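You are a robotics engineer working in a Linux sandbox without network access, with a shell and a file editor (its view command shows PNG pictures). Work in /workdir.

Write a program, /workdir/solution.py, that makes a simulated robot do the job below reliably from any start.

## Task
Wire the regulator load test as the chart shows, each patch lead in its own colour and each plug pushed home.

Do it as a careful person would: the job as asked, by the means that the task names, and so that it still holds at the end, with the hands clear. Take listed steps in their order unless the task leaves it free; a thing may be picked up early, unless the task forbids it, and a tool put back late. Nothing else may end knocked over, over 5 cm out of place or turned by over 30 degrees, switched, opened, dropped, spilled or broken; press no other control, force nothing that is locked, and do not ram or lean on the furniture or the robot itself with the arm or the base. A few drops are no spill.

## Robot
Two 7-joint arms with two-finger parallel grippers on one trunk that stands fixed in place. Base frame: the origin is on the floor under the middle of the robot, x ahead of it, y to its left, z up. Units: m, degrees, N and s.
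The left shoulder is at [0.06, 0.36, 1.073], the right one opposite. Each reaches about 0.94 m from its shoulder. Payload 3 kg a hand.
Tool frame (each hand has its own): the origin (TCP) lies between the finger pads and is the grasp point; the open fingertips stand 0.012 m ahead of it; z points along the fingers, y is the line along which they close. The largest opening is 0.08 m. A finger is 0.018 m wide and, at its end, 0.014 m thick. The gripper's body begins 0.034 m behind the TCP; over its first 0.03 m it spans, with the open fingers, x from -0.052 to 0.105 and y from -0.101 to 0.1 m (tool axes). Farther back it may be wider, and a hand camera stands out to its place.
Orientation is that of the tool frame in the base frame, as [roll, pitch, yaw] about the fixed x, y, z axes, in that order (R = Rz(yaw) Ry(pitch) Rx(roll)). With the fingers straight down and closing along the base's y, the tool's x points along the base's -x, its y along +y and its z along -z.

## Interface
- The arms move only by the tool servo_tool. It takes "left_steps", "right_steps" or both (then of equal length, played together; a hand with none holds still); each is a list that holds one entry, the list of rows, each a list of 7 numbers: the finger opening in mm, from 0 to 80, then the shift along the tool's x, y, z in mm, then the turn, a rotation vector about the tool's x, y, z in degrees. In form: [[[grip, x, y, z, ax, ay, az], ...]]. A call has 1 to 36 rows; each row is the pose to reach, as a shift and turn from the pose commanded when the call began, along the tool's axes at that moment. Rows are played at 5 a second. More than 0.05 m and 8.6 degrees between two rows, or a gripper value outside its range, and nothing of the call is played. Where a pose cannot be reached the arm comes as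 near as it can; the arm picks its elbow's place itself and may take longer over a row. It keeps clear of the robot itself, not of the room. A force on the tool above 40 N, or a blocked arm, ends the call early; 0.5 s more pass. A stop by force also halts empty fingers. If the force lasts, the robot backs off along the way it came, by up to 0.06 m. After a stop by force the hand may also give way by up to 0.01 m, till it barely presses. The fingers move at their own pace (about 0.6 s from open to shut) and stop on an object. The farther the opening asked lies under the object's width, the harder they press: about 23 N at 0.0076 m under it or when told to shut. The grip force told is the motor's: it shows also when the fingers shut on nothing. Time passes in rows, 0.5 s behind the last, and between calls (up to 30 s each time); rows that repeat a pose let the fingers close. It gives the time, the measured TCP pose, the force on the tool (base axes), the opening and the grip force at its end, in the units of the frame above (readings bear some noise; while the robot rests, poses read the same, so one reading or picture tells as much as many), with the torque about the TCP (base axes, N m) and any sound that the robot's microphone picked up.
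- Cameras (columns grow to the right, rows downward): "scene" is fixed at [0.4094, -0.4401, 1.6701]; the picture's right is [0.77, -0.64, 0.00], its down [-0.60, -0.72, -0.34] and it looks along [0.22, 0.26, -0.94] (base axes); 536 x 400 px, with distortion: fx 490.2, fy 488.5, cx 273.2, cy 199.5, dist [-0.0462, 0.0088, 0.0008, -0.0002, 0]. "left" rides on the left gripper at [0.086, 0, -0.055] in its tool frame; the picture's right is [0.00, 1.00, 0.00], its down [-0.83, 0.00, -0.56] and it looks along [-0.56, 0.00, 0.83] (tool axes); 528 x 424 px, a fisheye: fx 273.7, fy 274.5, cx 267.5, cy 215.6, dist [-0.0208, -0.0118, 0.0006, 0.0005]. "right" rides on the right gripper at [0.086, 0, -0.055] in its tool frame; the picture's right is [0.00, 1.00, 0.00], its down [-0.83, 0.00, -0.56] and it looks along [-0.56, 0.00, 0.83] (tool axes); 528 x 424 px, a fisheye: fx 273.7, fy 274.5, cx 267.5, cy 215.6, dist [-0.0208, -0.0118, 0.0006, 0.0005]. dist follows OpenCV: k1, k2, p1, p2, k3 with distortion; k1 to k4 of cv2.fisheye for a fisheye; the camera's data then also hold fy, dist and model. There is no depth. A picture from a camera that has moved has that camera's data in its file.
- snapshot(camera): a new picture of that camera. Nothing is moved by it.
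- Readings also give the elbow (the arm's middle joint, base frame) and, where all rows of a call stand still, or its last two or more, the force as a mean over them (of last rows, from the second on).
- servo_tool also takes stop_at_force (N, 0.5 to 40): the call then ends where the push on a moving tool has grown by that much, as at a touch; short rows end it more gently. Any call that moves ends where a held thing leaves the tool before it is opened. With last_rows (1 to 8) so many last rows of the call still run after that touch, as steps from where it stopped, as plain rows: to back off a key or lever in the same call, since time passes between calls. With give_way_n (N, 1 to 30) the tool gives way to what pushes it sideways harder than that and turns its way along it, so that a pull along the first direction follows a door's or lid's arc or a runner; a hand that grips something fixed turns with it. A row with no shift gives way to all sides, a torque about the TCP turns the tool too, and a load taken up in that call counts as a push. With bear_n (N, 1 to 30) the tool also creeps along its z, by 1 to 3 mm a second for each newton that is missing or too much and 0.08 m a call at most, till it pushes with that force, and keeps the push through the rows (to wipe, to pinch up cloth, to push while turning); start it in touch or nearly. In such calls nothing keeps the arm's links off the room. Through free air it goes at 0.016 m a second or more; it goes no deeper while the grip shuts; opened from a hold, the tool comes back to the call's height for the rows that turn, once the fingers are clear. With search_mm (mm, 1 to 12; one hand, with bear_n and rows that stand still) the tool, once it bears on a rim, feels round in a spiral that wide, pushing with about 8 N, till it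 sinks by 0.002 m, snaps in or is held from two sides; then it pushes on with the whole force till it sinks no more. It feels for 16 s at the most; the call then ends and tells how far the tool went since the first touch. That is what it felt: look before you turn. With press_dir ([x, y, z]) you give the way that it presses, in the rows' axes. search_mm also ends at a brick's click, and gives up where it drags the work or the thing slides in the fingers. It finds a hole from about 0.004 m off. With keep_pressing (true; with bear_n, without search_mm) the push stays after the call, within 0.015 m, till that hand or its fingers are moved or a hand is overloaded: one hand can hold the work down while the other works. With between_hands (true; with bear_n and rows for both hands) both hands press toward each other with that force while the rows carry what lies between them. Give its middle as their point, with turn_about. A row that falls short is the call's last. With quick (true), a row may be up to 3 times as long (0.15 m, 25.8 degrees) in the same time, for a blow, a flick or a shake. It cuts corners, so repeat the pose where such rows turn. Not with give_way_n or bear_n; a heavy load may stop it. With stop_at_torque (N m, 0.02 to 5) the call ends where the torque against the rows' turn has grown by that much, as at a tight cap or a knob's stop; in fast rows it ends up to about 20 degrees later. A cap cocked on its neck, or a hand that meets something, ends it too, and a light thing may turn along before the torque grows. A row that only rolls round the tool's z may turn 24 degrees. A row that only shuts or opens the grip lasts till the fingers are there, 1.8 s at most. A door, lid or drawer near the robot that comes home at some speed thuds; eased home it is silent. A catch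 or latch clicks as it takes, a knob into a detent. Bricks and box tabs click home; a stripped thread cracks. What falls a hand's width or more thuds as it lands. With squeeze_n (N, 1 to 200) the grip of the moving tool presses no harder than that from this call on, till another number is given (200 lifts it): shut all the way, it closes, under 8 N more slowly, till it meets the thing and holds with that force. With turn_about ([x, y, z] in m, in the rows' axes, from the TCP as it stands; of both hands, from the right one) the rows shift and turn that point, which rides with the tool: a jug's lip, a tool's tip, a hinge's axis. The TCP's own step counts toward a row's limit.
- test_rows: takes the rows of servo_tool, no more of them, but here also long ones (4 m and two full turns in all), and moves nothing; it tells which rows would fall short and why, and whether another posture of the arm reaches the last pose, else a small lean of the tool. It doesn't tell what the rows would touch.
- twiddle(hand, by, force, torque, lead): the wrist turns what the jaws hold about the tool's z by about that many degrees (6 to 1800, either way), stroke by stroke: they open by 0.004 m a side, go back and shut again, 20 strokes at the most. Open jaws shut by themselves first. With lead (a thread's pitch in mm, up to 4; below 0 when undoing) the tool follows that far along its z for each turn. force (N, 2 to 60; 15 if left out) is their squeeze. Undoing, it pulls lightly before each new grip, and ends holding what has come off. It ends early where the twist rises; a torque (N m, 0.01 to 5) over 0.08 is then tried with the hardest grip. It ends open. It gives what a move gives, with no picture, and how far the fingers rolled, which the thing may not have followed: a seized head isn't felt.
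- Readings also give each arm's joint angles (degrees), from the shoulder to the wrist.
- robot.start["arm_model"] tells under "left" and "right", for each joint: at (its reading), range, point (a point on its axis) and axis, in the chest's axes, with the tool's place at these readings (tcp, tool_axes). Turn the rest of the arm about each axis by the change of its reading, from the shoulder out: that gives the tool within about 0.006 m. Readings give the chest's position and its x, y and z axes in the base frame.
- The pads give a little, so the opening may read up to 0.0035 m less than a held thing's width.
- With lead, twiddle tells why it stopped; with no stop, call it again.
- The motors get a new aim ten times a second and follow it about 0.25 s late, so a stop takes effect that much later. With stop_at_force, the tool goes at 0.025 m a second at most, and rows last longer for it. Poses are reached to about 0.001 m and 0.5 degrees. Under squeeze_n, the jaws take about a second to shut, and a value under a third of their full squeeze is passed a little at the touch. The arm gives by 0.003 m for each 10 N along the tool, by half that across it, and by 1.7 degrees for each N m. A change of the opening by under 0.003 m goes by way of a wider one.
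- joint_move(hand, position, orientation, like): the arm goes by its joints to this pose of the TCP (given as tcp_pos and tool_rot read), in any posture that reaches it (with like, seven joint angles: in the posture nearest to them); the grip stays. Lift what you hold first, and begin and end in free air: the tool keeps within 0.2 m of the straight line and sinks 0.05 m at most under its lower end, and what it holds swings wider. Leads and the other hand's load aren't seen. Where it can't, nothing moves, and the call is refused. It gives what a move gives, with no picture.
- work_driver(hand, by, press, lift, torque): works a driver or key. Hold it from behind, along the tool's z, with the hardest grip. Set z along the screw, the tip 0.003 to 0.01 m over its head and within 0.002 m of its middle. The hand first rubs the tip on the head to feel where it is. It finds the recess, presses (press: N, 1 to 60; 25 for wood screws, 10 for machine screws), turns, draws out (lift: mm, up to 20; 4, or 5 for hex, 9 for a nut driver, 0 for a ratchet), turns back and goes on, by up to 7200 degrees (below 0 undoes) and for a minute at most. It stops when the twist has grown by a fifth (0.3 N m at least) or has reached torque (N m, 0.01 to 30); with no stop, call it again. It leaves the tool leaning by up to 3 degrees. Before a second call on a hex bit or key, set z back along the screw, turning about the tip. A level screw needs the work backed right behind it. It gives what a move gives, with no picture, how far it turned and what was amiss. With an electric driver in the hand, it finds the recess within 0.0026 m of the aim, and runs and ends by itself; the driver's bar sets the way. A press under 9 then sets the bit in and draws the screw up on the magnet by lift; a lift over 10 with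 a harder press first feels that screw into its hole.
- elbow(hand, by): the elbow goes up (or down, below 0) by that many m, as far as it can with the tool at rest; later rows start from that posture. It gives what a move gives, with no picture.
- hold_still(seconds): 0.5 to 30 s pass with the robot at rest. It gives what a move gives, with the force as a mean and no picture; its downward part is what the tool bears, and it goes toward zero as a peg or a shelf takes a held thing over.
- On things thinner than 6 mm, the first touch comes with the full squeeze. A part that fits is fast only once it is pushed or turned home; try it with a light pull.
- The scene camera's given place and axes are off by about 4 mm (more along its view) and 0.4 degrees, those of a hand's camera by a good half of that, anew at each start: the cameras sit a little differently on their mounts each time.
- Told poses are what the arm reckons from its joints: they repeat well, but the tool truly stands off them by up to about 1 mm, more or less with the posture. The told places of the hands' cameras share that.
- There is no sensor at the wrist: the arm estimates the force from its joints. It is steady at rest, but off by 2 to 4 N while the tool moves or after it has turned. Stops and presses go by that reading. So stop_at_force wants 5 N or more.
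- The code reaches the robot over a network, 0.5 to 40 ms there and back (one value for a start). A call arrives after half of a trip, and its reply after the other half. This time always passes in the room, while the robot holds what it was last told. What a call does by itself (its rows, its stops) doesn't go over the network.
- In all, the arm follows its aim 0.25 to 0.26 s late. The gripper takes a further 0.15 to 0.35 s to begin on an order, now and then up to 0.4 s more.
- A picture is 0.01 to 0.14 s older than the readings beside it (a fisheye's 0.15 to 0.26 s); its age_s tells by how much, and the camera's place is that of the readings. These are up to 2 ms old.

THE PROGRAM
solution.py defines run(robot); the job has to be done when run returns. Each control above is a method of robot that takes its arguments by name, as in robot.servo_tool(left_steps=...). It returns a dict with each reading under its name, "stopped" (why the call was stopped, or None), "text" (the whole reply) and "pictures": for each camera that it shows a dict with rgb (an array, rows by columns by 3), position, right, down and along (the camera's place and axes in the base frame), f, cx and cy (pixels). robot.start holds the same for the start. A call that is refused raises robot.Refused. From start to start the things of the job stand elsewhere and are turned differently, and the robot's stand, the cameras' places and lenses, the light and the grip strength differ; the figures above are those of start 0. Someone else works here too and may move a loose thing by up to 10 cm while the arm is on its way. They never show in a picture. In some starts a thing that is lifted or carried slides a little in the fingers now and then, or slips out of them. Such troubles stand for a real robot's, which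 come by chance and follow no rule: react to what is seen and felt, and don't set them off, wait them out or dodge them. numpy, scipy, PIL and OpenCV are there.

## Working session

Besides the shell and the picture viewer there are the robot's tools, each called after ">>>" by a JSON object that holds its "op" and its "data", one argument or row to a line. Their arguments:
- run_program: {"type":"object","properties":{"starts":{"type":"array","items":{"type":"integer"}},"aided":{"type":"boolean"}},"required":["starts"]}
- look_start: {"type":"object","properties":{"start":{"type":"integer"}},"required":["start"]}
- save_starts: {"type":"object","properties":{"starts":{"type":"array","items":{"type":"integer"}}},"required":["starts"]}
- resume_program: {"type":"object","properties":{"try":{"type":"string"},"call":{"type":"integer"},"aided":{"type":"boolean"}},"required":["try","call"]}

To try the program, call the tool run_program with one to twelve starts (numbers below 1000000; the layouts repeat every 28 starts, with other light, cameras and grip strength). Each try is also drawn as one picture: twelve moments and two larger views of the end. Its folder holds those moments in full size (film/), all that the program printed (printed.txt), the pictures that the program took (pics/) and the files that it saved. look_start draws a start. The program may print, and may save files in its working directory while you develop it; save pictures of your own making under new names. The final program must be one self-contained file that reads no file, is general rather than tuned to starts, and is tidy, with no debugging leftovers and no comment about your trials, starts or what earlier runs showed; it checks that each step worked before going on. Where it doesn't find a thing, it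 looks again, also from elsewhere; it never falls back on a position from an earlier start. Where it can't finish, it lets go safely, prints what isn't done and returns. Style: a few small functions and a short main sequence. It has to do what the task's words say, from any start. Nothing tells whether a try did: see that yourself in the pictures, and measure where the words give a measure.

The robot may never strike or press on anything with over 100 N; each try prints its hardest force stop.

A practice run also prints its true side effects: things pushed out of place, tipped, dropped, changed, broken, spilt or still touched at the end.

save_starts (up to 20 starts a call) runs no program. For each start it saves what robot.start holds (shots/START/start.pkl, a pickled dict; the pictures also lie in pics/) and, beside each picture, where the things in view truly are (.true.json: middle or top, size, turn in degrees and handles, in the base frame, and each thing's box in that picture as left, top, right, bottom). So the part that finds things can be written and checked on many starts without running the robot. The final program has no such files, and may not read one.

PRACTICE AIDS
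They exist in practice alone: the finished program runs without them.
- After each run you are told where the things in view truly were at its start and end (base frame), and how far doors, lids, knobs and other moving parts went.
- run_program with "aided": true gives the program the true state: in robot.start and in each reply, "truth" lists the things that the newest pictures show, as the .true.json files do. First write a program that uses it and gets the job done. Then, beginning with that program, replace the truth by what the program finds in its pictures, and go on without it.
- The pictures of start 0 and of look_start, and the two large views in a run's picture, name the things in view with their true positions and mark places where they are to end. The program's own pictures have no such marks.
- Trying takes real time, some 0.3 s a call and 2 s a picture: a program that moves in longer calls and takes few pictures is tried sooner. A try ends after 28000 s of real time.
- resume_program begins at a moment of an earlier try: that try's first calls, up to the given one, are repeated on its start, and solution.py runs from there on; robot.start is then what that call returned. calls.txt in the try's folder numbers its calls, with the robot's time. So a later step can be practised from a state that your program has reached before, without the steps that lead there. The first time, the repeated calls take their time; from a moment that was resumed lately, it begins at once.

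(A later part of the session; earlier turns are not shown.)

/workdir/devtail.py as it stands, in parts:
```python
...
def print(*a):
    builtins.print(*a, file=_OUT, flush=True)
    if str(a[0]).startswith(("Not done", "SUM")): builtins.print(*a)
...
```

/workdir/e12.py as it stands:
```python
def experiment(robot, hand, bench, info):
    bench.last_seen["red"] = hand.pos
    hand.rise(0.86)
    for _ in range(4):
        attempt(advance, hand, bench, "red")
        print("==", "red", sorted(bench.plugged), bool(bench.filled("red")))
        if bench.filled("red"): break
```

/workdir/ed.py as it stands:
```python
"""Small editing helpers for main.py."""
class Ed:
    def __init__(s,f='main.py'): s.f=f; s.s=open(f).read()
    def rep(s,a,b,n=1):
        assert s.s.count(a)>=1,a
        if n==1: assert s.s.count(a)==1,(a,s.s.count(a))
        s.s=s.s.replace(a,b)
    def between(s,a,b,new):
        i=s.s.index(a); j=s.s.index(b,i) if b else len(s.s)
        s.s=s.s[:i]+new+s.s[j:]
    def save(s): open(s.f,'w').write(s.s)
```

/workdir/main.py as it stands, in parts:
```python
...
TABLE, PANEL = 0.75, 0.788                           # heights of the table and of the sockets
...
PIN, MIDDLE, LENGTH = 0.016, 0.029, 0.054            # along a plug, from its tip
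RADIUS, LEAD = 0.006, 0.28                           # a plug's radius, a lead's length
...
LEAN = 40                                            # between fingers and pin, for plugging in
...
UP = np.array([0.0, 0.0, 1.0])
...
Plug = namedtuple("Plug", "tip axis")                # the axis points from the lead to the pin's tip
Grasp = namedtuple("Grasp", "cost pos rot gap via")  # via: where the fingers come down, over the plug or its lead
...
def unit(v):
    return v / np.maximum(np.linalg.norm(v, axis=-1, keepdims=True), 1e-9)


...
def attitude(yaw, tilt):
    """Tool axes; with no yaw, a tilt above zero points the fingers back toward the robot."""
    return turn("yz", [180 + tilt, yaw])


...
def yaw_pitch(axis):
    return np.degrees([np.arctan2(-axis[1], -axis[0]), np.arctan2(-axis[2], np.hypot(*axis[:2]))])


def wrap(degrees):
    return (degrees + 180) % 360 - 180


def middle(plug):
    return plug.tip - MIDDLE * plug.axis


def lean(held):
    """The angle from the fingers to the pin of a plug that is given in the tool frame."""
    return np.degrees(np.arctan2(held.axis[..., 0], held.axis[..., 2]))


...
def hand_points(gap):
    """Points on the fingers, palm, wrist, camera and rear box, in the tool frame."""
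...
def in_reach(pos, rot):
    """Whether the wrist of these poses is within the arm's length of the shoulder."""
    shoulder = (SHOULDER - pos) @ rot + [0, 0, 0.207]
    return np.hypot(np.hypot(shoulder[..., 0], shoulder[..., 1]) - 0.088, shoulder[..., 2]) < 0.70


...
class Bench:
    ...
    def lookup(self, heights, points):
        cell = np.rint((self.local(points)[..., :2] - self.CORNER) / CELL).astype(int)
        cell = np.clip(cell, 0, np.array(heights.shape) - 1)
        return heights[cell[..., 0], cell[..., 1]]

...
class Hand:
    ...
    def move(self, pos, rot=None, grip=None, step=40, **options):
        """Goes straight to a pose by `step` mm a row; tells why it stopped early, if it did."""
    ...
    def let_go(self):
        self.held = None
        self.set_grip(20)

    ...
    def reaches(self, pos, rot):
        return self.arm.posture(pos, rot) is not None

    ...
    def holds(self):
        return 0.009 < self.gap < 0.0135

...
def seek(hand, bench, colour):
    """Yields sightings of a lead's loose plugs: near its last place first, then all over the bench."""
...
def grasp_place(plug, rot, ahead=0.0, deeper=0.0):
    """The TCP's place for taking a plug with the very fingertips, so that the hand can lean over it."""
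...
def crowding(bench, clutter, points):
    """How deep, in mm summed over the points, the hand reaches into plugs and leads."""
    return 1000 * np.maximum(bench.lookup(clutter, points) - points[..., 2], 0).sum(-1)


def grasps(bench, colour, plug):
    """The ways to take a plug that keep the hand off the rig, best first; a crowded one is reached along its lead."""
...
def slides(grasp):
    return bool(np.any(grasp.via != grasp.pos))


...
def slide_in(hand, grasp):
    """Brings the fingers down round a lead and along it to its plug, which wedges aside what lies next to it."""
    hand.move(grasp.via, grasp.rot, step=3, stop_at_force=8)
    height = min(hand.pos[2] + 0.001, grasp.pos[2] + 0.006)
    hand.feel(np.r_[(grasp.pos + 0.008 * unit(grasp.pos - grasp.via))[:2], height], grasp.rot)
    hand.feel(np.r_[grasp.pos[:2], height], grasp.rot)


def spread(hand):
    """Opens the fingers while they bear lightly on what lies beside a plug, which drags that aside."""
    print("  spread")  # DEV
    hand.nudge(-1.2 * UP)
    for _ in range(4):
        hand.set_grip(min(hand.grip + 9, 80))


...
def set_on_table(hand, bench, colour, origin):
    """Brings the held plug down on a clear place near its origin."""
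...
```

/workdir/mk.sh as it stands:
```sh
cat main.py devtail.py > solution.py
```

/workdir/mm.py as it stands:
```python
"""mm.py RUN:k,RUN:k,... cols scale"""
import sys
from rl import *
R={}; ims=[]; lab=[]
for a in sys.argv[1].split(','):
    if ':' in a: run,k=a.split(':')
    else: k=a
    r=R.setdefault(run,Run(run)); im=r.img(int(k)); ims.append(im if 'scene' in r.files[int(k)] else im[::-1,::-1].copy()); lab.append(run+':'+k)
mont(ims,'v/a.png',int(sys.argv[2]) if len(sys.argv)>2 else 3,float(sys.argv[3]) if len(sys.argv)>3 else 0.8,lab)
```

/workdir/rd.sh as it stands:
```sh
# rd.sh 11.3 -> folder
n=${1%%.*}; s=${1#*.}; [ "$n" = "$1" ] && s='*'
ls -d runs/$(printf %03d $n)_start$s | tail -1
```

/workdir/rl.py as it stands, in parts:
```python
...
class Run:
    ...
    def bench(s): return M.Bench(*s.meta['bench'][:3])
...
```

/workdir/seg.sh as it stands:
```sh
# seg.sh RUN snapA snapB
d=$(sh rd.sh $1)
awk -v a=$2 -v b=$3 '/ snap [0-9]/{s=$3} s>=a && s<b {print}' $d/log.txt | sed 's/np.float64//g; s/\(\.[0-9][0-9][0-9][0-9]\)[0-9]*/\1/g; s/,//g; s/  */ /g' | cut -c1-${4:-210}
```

View /workdir/v/a.png

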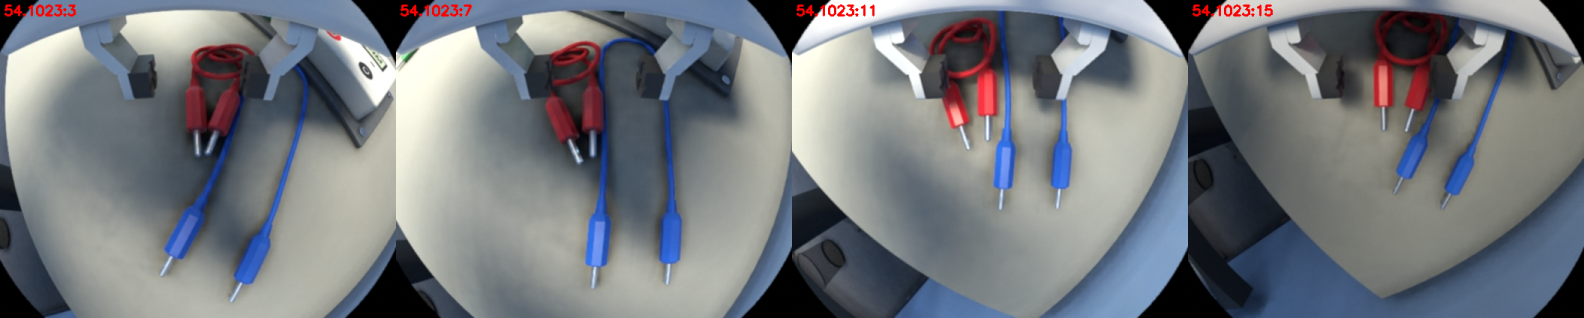

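```bash
cd /workdir && cat > p8.py <<'E'
from ed import Ed
e=Ed()
e.rep('''Grasp = namedtuple("Grasp", "cost pos rot gap via")  # via: where the fingers come down, over the plug or its lead
''','''Grasp = namedtuple("Grasp", "cost pos rot gap thin")  # thin: on the pin or the tail, only to lay the plug elsewhere
''')
e.rep('''Plug = namedtuple("Plug", "tip axis")                #''','''Plug = namedtuple("Plug", "tip axis")                 #''')
e.between('''    def clutter_round(self, colour, plug):''','''def rig_pattern''','''    def distances(self, plug, start, end):
        """How far the map's cells are from a stretch of a plug's axis, counted from its tip."""
        offset, axis = (self.plane - plug.tip)[..., :2], unit(plug.axis[:2])
        return np.linalg.norm(offset + np.clip(-offset @ axis, start, end)[..., None] * axis, axis=-1)

    def note_plug(self, colour, plug):
        """Maps a plug that lies on the table, which may have been lost in a coil of its lead."""
        if middle(plug)[2] < TABLE + 2 * RADIUS:
            self.clutter[colour][self.distances(plug, 0.02, 0.04) < RADIUS] = TABLE + 2 * RADIUS

    def clutter_round(self, colour, plug):
        """The clutter without that plug and the start of its lead."""
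        away = self.distances(plug, 0, LENGTH)
        return np.max([heights * (away > (0.011 if name in (colour, "black") else 0))
                       for name, heights in self.clutter.items()], 0)


''')
e.between('''def grasps(bench, colour, plug):''','''def look_closely''','''def grasps(bench, colour, plug):
    """The ways to take a plug that keep the hand off the rig; a crowded one is best taken by its pin or tail."""
    obstacles, clutter = bench.obstacles(), bench.clutter_round(colour, plug)
    for yaw, tilt in product(wrap(yaw_pitch(plug.axis)[0] + np.arange(0, 360, 15)), range(-40, 91 - LEAN, 10)):
        rot = attitude(yaw, tilt)
        angle, skew = lean(Plug(None, plug.axis @ rot)), np.arcsin(min(abs(plug.axis @ rot[:, 1]), 1))
        if not (-110 < yaw < 170 and LEAN - 8 < abs(angle) < 125 and skew < 1.06):
            continue
        cost = 3 * skew + abs(abs(angle) - LEAN) / 50 + 3 * (angle < 0) + skew * abs(abs(angle) - 90) / 15
        shifts = {0: 0, -0.005: 0.75, 0.005: 0.75}
        if skew < 0.2 and abs(plug.axis[2]) < 0.35 and middle(plug)[2] < TABLE + 0.015:
            shifts.update({0.022: 2, -0.022: 2, 0.032: 2.3})
        for ahead, play in product(shifts, (10, 6)):
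            thin = abs(ahead) > 0.01
            pos = grasp_place(plug, rot, ahead, 0.006 if thin else 0.005 * min(skew, 0.5))
            gap = (7 if thin else 12) / np.cos(skew) + 18 * np.tan(skew) + play
            points = pos + np.vstack([hand_points(round(gap)), hand_points(14)]) @ rot.T
            if in_reach(pos, rot) and np.all(points[:, 2] > bench.lookup(obstacles, points)):
                crowded = 3.5 * np.tanh(crowding(bench, clutter, points) / 50)
                yield Grasp(cost + shifts[ahead] + (10 - play) / 20 + crowded, pos, rot, gap, thin)


def alike(grasp, other):
    return np.linalg.norm(grasp.pos - other.pos) < 0.015 and np.trace(grasp.rot.T @ other.rot) > 2.85


def best_grasp(hand, bench, colour, plug, planned=None):
    """The best grasp in reach, favouring the planned one and shunning those that were tried in vain."""
    def cost(grasp):
        return grasp.cost + sum(-0.7 * alike(grasp, other) if other is planned else
                                0.5 * alike(grasp, other) + 0.6 * (np.linalg.norm(grasp.pos - other.pos) < 0.013)
                                for other in bench.tried)

    options = sorted(grasps(bench, colour, plug), key=cost)
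    return next((grasp._replace(cost=cost(grasp)) for grasp in options[:4] + options[4::3]
                 if all(hand.reaches(grasp.pos + height * UP, grasp.rot) for height in (-0.005, 0.085))), None)


''')
e.between('''def slide_in(hand, grasp):''','''def close_on''','')
e.rep('''    if hand.move(grasp.via + 0.016 * UP,''','''    if hand.move(grasp.pos + 0.016 * UP,''')
e.between('''    if slides(grasp):
        print(''','''    for pos in (grasp.pos, grasp.pos - 0.004''','''    if grasp.thin: print("  THIN%d" % round(1000 * (plug.tip - grasp.pos) @ plug.axis))  # DEV
''')
e.rep('''            if hand.pos[2] < PANEL:
                spread(hand)
''','')
e.rep('''        if hand.holds():
            error =''','''        if hand.holds() or grasp.thin and hand.gap > 0.001:
            error =''')
e.rep('''    bench.tried.pop()
    square''','''    bench.tried.pop()
    if grasp.thin or lean(hand.held) < 0:
        set_on_table(hand, bench, colour, plug)
        hand.let_go()
        return False
    square''')
e.rep('''    """Takes a plug; tells whether it is now held ready for plugging in."""''','''    """Takes a plug, or lays it better if the hold is of no use; tells whether it is held ready for plugging in."""''')
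e.rep('''    """Holds the plug lightly on the table while the hand leans over its lead; tells whether it could.

    A plug that is held the wrong way round is only laid there.
    """
''','''    """Holds the plug lightly on the table while the hand leans over its lead; tells whether it could."""
''')
e.rep('''    if lean(held) < 0 or not hand.holds():''','''    if not hand.holds():''')
e.rep('''    for plugs in seek(hand, bench, colour):
''','''    for plugs in seek(hand, bench, colour):
        for plug in plugs:
            bench.note_plug(colour, plug)
''')
e.save()
E
python3 p8.py && python3 -c "import main" && awk 'length>120 && !/# DEV/' main.py; grep -n "via\|slide\|spread(" main.py; W=200 python3 at.py 52.1122,52.1131 1-2; python3 mkx.py e12.py 53.1023:30,53.1013:26
```

```text
--- 52.1122
1 - [13-18] bla R R(-128,32,759;-2,8) G1.6/g22/l62/t20 C.46 e(2,-5,-1;p-6/9) G1.7/g18/l76/t20 slide50
2 + [19-24] bla R(-168,29,759;0,12) G0.8/g22/l48/t30 C.49 e(-1,-1,1;p14/13) G0.0/g22/l36/t40 slide20 lay H.64(2.6)/.57(1.8) e(1,0,0;p90/90) pk0.8,6.7 push9:15.5:20S bla:.0/-/0.2
--- 52.1131
1 + [13-18] bla R(-99,-60,758;42,12) G0.3/g22/l58/t20 C.72 e(0,1,-1;p13/15) G-0.3/g22/l57/t20 lay H.63(1.4)/.57(4.0) e(0,1,0;p90/87) pk0.3,6.4 push8:16.2:20S bla:.98/-/-0.2
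2 + [19-24] red R(-182,-79,756;-9,-2)(-187,-103,756;-19,0) G0.9/g22/l40/t50 C.77 e(-1,0,0;p0/0) G0.2/g22/l40/t50 slide35 H.55(2.3)/.49(4.3) e(0,0,0;p90/89) pk6.3 push7:16.2:18S red:.91/-/-0.5
053_start1023 call 205
053_start1013 call 178
```

>>> {"op": "resume_program", "data": {
  "try": "053_start1023",
  "call": 205
}}

```text
start 1023: the program ran to its end; ended at 455 s after 104 calls; force stops 0; side effects: none; picture: runs/055_start1023/film.png
truly, at the start (base frame, m): yellow patch lead middle [0.702, 0.048, 0.756]; yellow patch plug middle [0.623, 0.1, 0.756], turned -80.0 degrees; yellow patch plug middle [0.63, 0.057, 0.756], turned -80.0 degrees; green patch lead middle [0.69, -0.086, 0.753]; green patch plug middle [0.606, -0.054, 0.756], turned -95.0 degrees; green patch plug middle [0.602, -0.098, 0.756], turned -95.0 degrees; black patch lead middle [0.696, -0.191, 0.753]; black patch plug middle [0.614, -0.187, 0.756], turned -86.0 degrees; black patch plug middle [0.617, -0.231, 0.756], turned -86.0 degrees; red patch lead middle [0.7, -0.291, 0.761]; red patch plug middle [0.659, -0.264, 0.756], turned -96.0 degrees; red patch plug middle [0.654, -0.307, 0.756], turned -96.0 degrees; blue patch lead middle [0.678, -0.372, 0.753]; blue patch plug middle [0.587, -0.405, 0.756], turned -57.0 degrees; blue patch plug middle [0.611, -0.442, 0.756], turned -57.0 degrees; logic analyser middle [0.64, 0.23, 0.758], turned 7.0 degrees
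truly, at the end (base frame, m): yellow patch lead middle [0.702, 0.048, 0.756]; yellow patch plug middle [0.623, 0.1, 0.756], turned -80.0 degrees; yellow patch plug middle [0.63, 0.057, 0.756], turned -80.0 degrees; green patch lead middle [0.69, -0.086, 0.753]; green patch plug middle [0.606, -0.054, 0.756], turned -95.0 degrees; green patch plug middle [0.602, -0.098, 0.756], turned -95.0 degrees; black patch lead middle [0.8, -0.145, 0.864]; black patch plug middle [0.764, -0.112, 0.799], turned -101.0 degrees; black patch plug middle [0.764, -0.211, 0.799], turned -89.0 degrees; red patch lead middle [0.73, -0.091, 0.824]; red patch plug middle [0.764, -0.072, 0.799], turned -92.0 degrees; red patch plug middle [0.73, -0.098, 0.777], turned -100.0 degrees; blue patch lead middle [0.593, -0.351, 0.753]; blue patch plug middle [0.558, -0.437, 0.756], turned -6.0 degrees; blue patch plug middle [0.599, -0.451, 0.756], turned -8.0 degrees; logic analyser middle [0.64, 0.23, 0.758], turned 7.0 degrees
truly, parts that move: brown kit box inner wall turns from 90 (shut) to 0 (open) degrees: 0 at the start, 0 to 0 on the way, 0 at the end
SUM 53.1023:30
SUM z [] 0
SUM cpu 13 calls 104 pics 16 red- red- red+
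```

>>> {"op": "resume_program", "data": {
  "try": "053_start1013",
  "call": 178
}}

```text
start 1013: the program ran to its end; ended at 405 s after 90 calls; force stops 0; side effects: none; picture: runs/056_start1013/film.png
truly, at the start (base frame, m): yellow patch lead middle [0.614, 0.003, 0.756]; yellow patch plug middle [0.573, 0.022, 0.756], turned -96.0 degrees; yellow patch plug middle [0.568, -0.022, 0.756], turned -96.0 degrees; green patch lead middle [0.618, -0.113, 0.757]; green patch plug middle [0.573, -0.109, 0.756], turned -82.0 degrees; green patch plug middle [0.58, -0.153, 0.756], turned -82.0 degrees; black patch lead middle [0.558, -0.249, 0.754]; black patch plug middle [0.475, -0.196, 0.756], turned -110.0 degrees; black patch plug middle [0.463, -0.238, 0.756], turned -109.0 degrees; red patch lead middle [0.564, -0.299, 0.754]; red patch plug middle [0.474, -0.295, 0.756], turned -78.0 degrees; red patch plug middle [0.466, -0.324, 0.756], turned -84.0 degrees; blue patch lead middle [0.555, -0.51, 0.753]; blue patch plug middle [0.492, -0.435, 0.756], turned -127.0 degrees; blue patch plug middle [0.466, -0.471, 0.756], turned -127.0 degrees; logic analyser middle [0.54, 0.18, 0.758], turned 7.0 degrees
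truly, at the end (base frame, m): yellow patch lead middle [0.614, 0.003, 0.756]; yellow patch plug middle [0.573, 0.022, 0.756], turned -96.0 degrees; yellow patch plug middle [0.568, -0.022, 0.756], turned -96.0 degrees; green patch lead middle [0.618, -0.114, 0.757]; green patch plug middle [0.575, -0.115, 0.756], turned -76.0 degrees; green patch plug middle [0.58, -0.152, 0.756], turned -84.0 degrees; black patch lead middle [0.713, -0.206, 0.848]; black patch plug middle [0.664, -0.162, 0.799], turned -135.0 degrees; black patch plug middle [0.664, -0.261, 0.799], turned -91.0 degrees; red patch lead middle [0.659, -0.084, 0.805]; red patch plug middle [0.664, -0.02, 0.799], turned 90.0 degrees; red patch plug middle [0.55, -0.164, 0.76], turned -53.0 degrees; blue patch lead middle [0.555, -0.51, 0.753]; blue patch plug middle [0.492, -0.435, 0.756], turned -127.0 degrees; blue patch plug middle [0.466, -0.471, 0.756], turned -127.0 degrees; logic analyser middle [0.54, 0.18, 0.758], turned 7.0 degrees
truly, parts that move: brown kit box left front ear turns from 90 (shut) to 0 (open) degrees: -0 at the start, -0 to -0 on the way, -0 at the end
SUM 53.1013:26
SUM z [] 0
SUM cpu 8 calls 90 pics 12 red- red+
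```

```bash
cd /workdir && python3 at.py 55.1023,56.1013 all; sh seg.sh 55.1023 3 4 150; sh seg.sh 55.1023 7 8 150;  python3 mm.py 55.1023:3,7,11,12,56.1013:3,5,7,8 4 0.75
```

```text
--- 55.1023
0 - [0-3] red R(-114,-176,757;34,-3)(-129,-164,759;57,-12) G3.9/g22/l63/t30 C.67 G3.4/g22/l70/t20
1 - [4-7] red R(-129,-164,758;58,-8)(-114,-175,756;34,0) G3.8/g17/l110/t-20 C.61 G3.1/g17/l110/t-20 THIN58 lay
2 + [8-13] red R(-191,-190,757;8,3)(-160,-203,757;102,6) G0.0/g22/l44/t40 C.64 G-0.7/g22/l40/t50 THUD H.47(-0.5)/.42(1.0) pk6.6 push7:15.2:18S red:.75/-/-0.3
3 - [14-15] end 
--- 56.1013
0 - [0-3] red R(-187,-128,759;102,-12)(-208,-129,755;63,0) G2.0/g17/l40/t50 C.66 G1.3/g17/l40/t50 THIN12 lay
1 + [4-9] red R(-239,-120,755;4,0)(-214,-140,759;58,-10) G0.0/g22/l40/t50 C.79 G-0.7/g22/l40/t50 H.47(-0.8)/.41(0.0) pk6.6 push7:15.0:20S red:.92/-/0.1
2 - [10-11] end 
 #16 snap 3
 close red 0.67 [ 0.652 -0.3554 0.7563] [35.4 0.3]
 grasp cost 3.40 [ 0.6532 -0.3545 0.7675] gap 22 lean 70 tilt 20
 #17 t326 servo [0.6533 -0.3563 0.7837] [-180.0 -20.1 -144.7] F [-0.8 -0.2 -0.2] gap 0.022 q [6 41 -3 101 -10 56 -25] {'stop_at_force': 12} 
 #18 t328 servo [0.6534 -0.3553 0.7766] [179.9 -20.1 -144.7] F [0.0 0.1 0.0] gap 0.022 q [6 42 -3 101 -10 55 -25] {'stop_at_force': 8} stopped in row 
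 #19 t330 servo [0.6534 -0.3558 0.7763] [179.8 -20.1 -144.7] F [0.1 -0.1 1.0] gap 0.022 q [6 42 -3 101 -10 55 -25] {'stop_at_force': 14} stopped in ro
 #20 t334 servo [0.6521 -0.356 0.8397] [179.9 -20.1 -144.7] F [0.9 -0.4 0.4] gap 0.022 q [6 34 -3 103 -10 60 -26] {'stop_at_force': 10} 
 #21 t335 servo [0.6521 -0.356 0.8397] [179.9 -20.1 -144.7] F [1.6 -0.5 0.9] gap 0.0198 q [6 34 -3 103 -10 60 -26] 
== red ['IN -' 'SUPPLY -'] False
 #22 t337 joint [0.6357 -0.415 0.9401] [179.8 -5.0 -179.9] F [0.3 -1.8 1.4] gap 0.0198 q [-8 17 3 116 -1 53 -5] 
 #23 t338 servo [0.6357 -0.4152 0.9399] [179.8 -5.1 -179.8] F [1.3 -1.7 1.6] gap 0.0794 q [-8 17 2 116 -1 53 -5] 
 #24 t340 hold_ [0.6357 -0.4152 0.9399] [179.8 -5.1 -179.8] F [0.8 -2.0 1.2] gap 0.0794 q [-8 17 2 116 -1 53 -5] {'seconds': 0.6} 
 #37 snap 7
 close red 0.61 [ 0.6516 -0.3565 0.756 ] [33.2 -2.3]
 grasp cost 3.18 [ 0.6756 -0.3409 0.7644] gap 17 lean 110 tilt -20
 #38 t356 servo [0.6753 -0.3408 0.7803] [180.0 20.0 -146.7] F [0.9 0.1 1.8] gap 0.0176 q [-12 37 15 121 21 6 -56] {'stop_at_force': 12} 
 THIN58
 #39 t358 servo [0.6758 -0.3412 0.7648] [180.0 20.0 -146.7] F [0.4 -0.5 -0.3] gap 0.0176 q [-13 40 15 120 21 5 -56] {'stop_at_force': 8} stopped in ro
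 #40 t360 servo [0.6757 -0.3412 0.7649] [180.0 20.0 -146.7] F [0.6 -0.5 -1.3] gap 0.0037 q [-13 40 15 120 21 5 -56] 
 #41 t362 servo [0.6756 -0.3409 0.8046] [180.0 20.0 -146.6] F [-0.4 0.4 -1.7] gap 0.0037 q [-12 34 15 122 21 9 -54] {'stop_at_force': 10} 
 lay [ 0.602 -0.37 0.765] [ 180. 20. -180.]
 #42 t364 joint [0.6024 -0.3697 0.8045] [179.8 20.1 -146.6] F [-0.3 0.7 1.2] gap 0.0037 q [-14 26 16 134 46 6 -79] 
 #43 t365 joint [0.6025 -0.3706 0.7969] [-178.0 17.5 -163.5] F [-1.1 0.4 1.1] gap 0.0037 q [-6 27 8 137 21 -1 -37] 
 #44 t367 joint [0.6019 -0.3702 0.7903] [179.9 20.0 179.9] F [-1.3 -1.5 -0.4] gap 0.0037 q [-3 29 0 139 -6 -7 4] 
 #45 t369 servo [0.6037 -0.3699 0.7768] [180.0 20.3 -179.9] F [-0.1 1.1 1.8] gap 0.0037 q [-2 31 0 138 -6 -9 4] {'stop_at_force': 10} stopped in row 6
 #46 t370 servo [0.6025 -0.3699 0.7766] [-179.7 19.9 -179.8] F [-1.8 0.2 2.8] gap 0.0198 q [-1 31 -1 138 -6 -9 4] 
 #47 t374 servo [0.6024 -0.37 0.8396] [-179.7 19.9 -179.8] F [0.8 0.4 -3.9] gap 0.0198 q [-3 20 1 141 -6 -1 3] {'stop_at_force': 10} 
== red ['IN -' 'SUPPLY -'] False
 #48 t375 joint [0.6187 -0.3928 0.8895] [-178.6 7.4 -179.9] F [1.7 0.4 -3.3] gap 0.0198 q [-7 15 4 131 -4 26 0] 
 #49 t376 joint [0.6352 -0.4152 0.9397] [179.8 -5.0 -179.9] F [0.8 1.4 -1.3] gap 0.0198 q [-9 17 4 116 -2 52 -4] 
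 #50 t378 servo [0.6353 -0.4148 0.9401] [179.8 -5.0 -179.9] F [1.7 0.4 -1.8] gap 0.0801 q [-9 17 4 116 -2 52 -4] 
 #51 t379 hold_ [0.6353 -0.4148 0.9401] [179.8 -5.0 -179.9] F [1.8 0.8 -1.8] gap 0.0801 q [-9 17 4 116 -2 52 -4] {'seconds': 0.6} 
```

View /workdir/v/a.png

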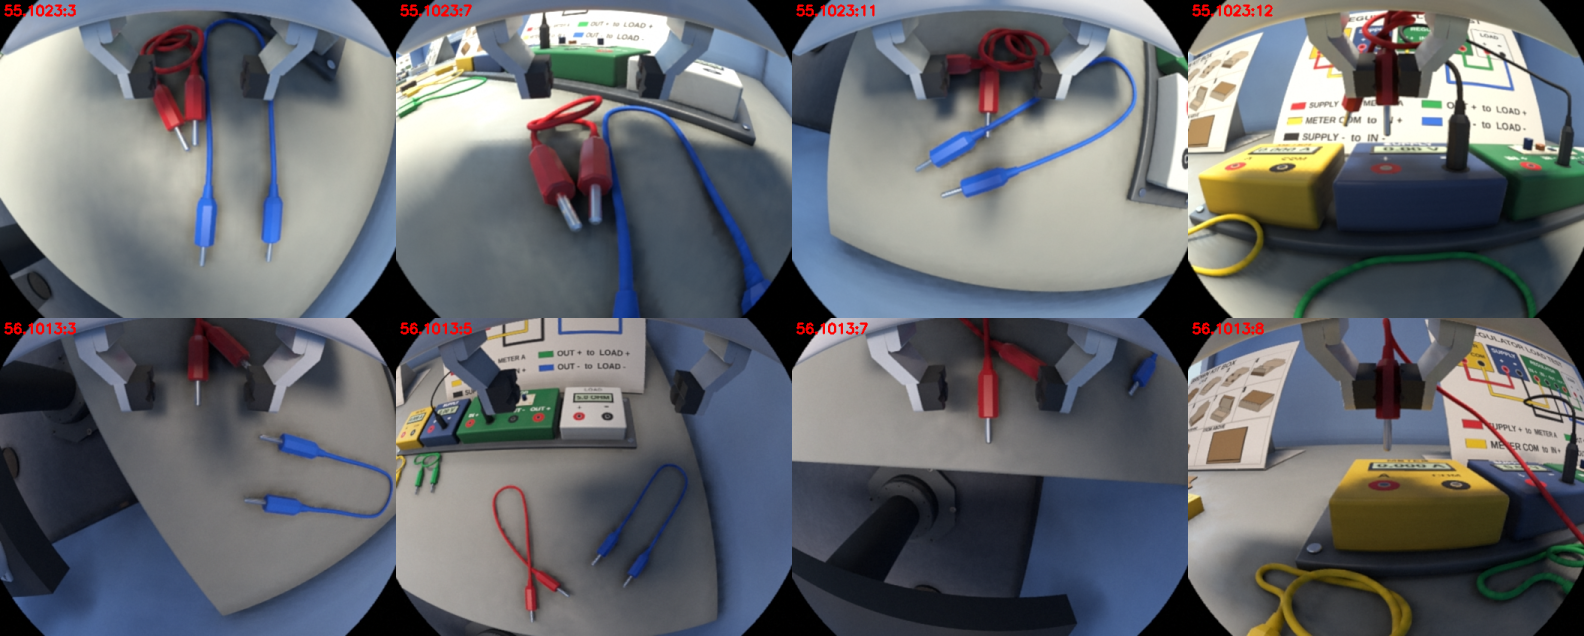

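```bash
cd /workdir && cp main.py main_v13.py && sh mk.sh
```

```text
(no output)
```

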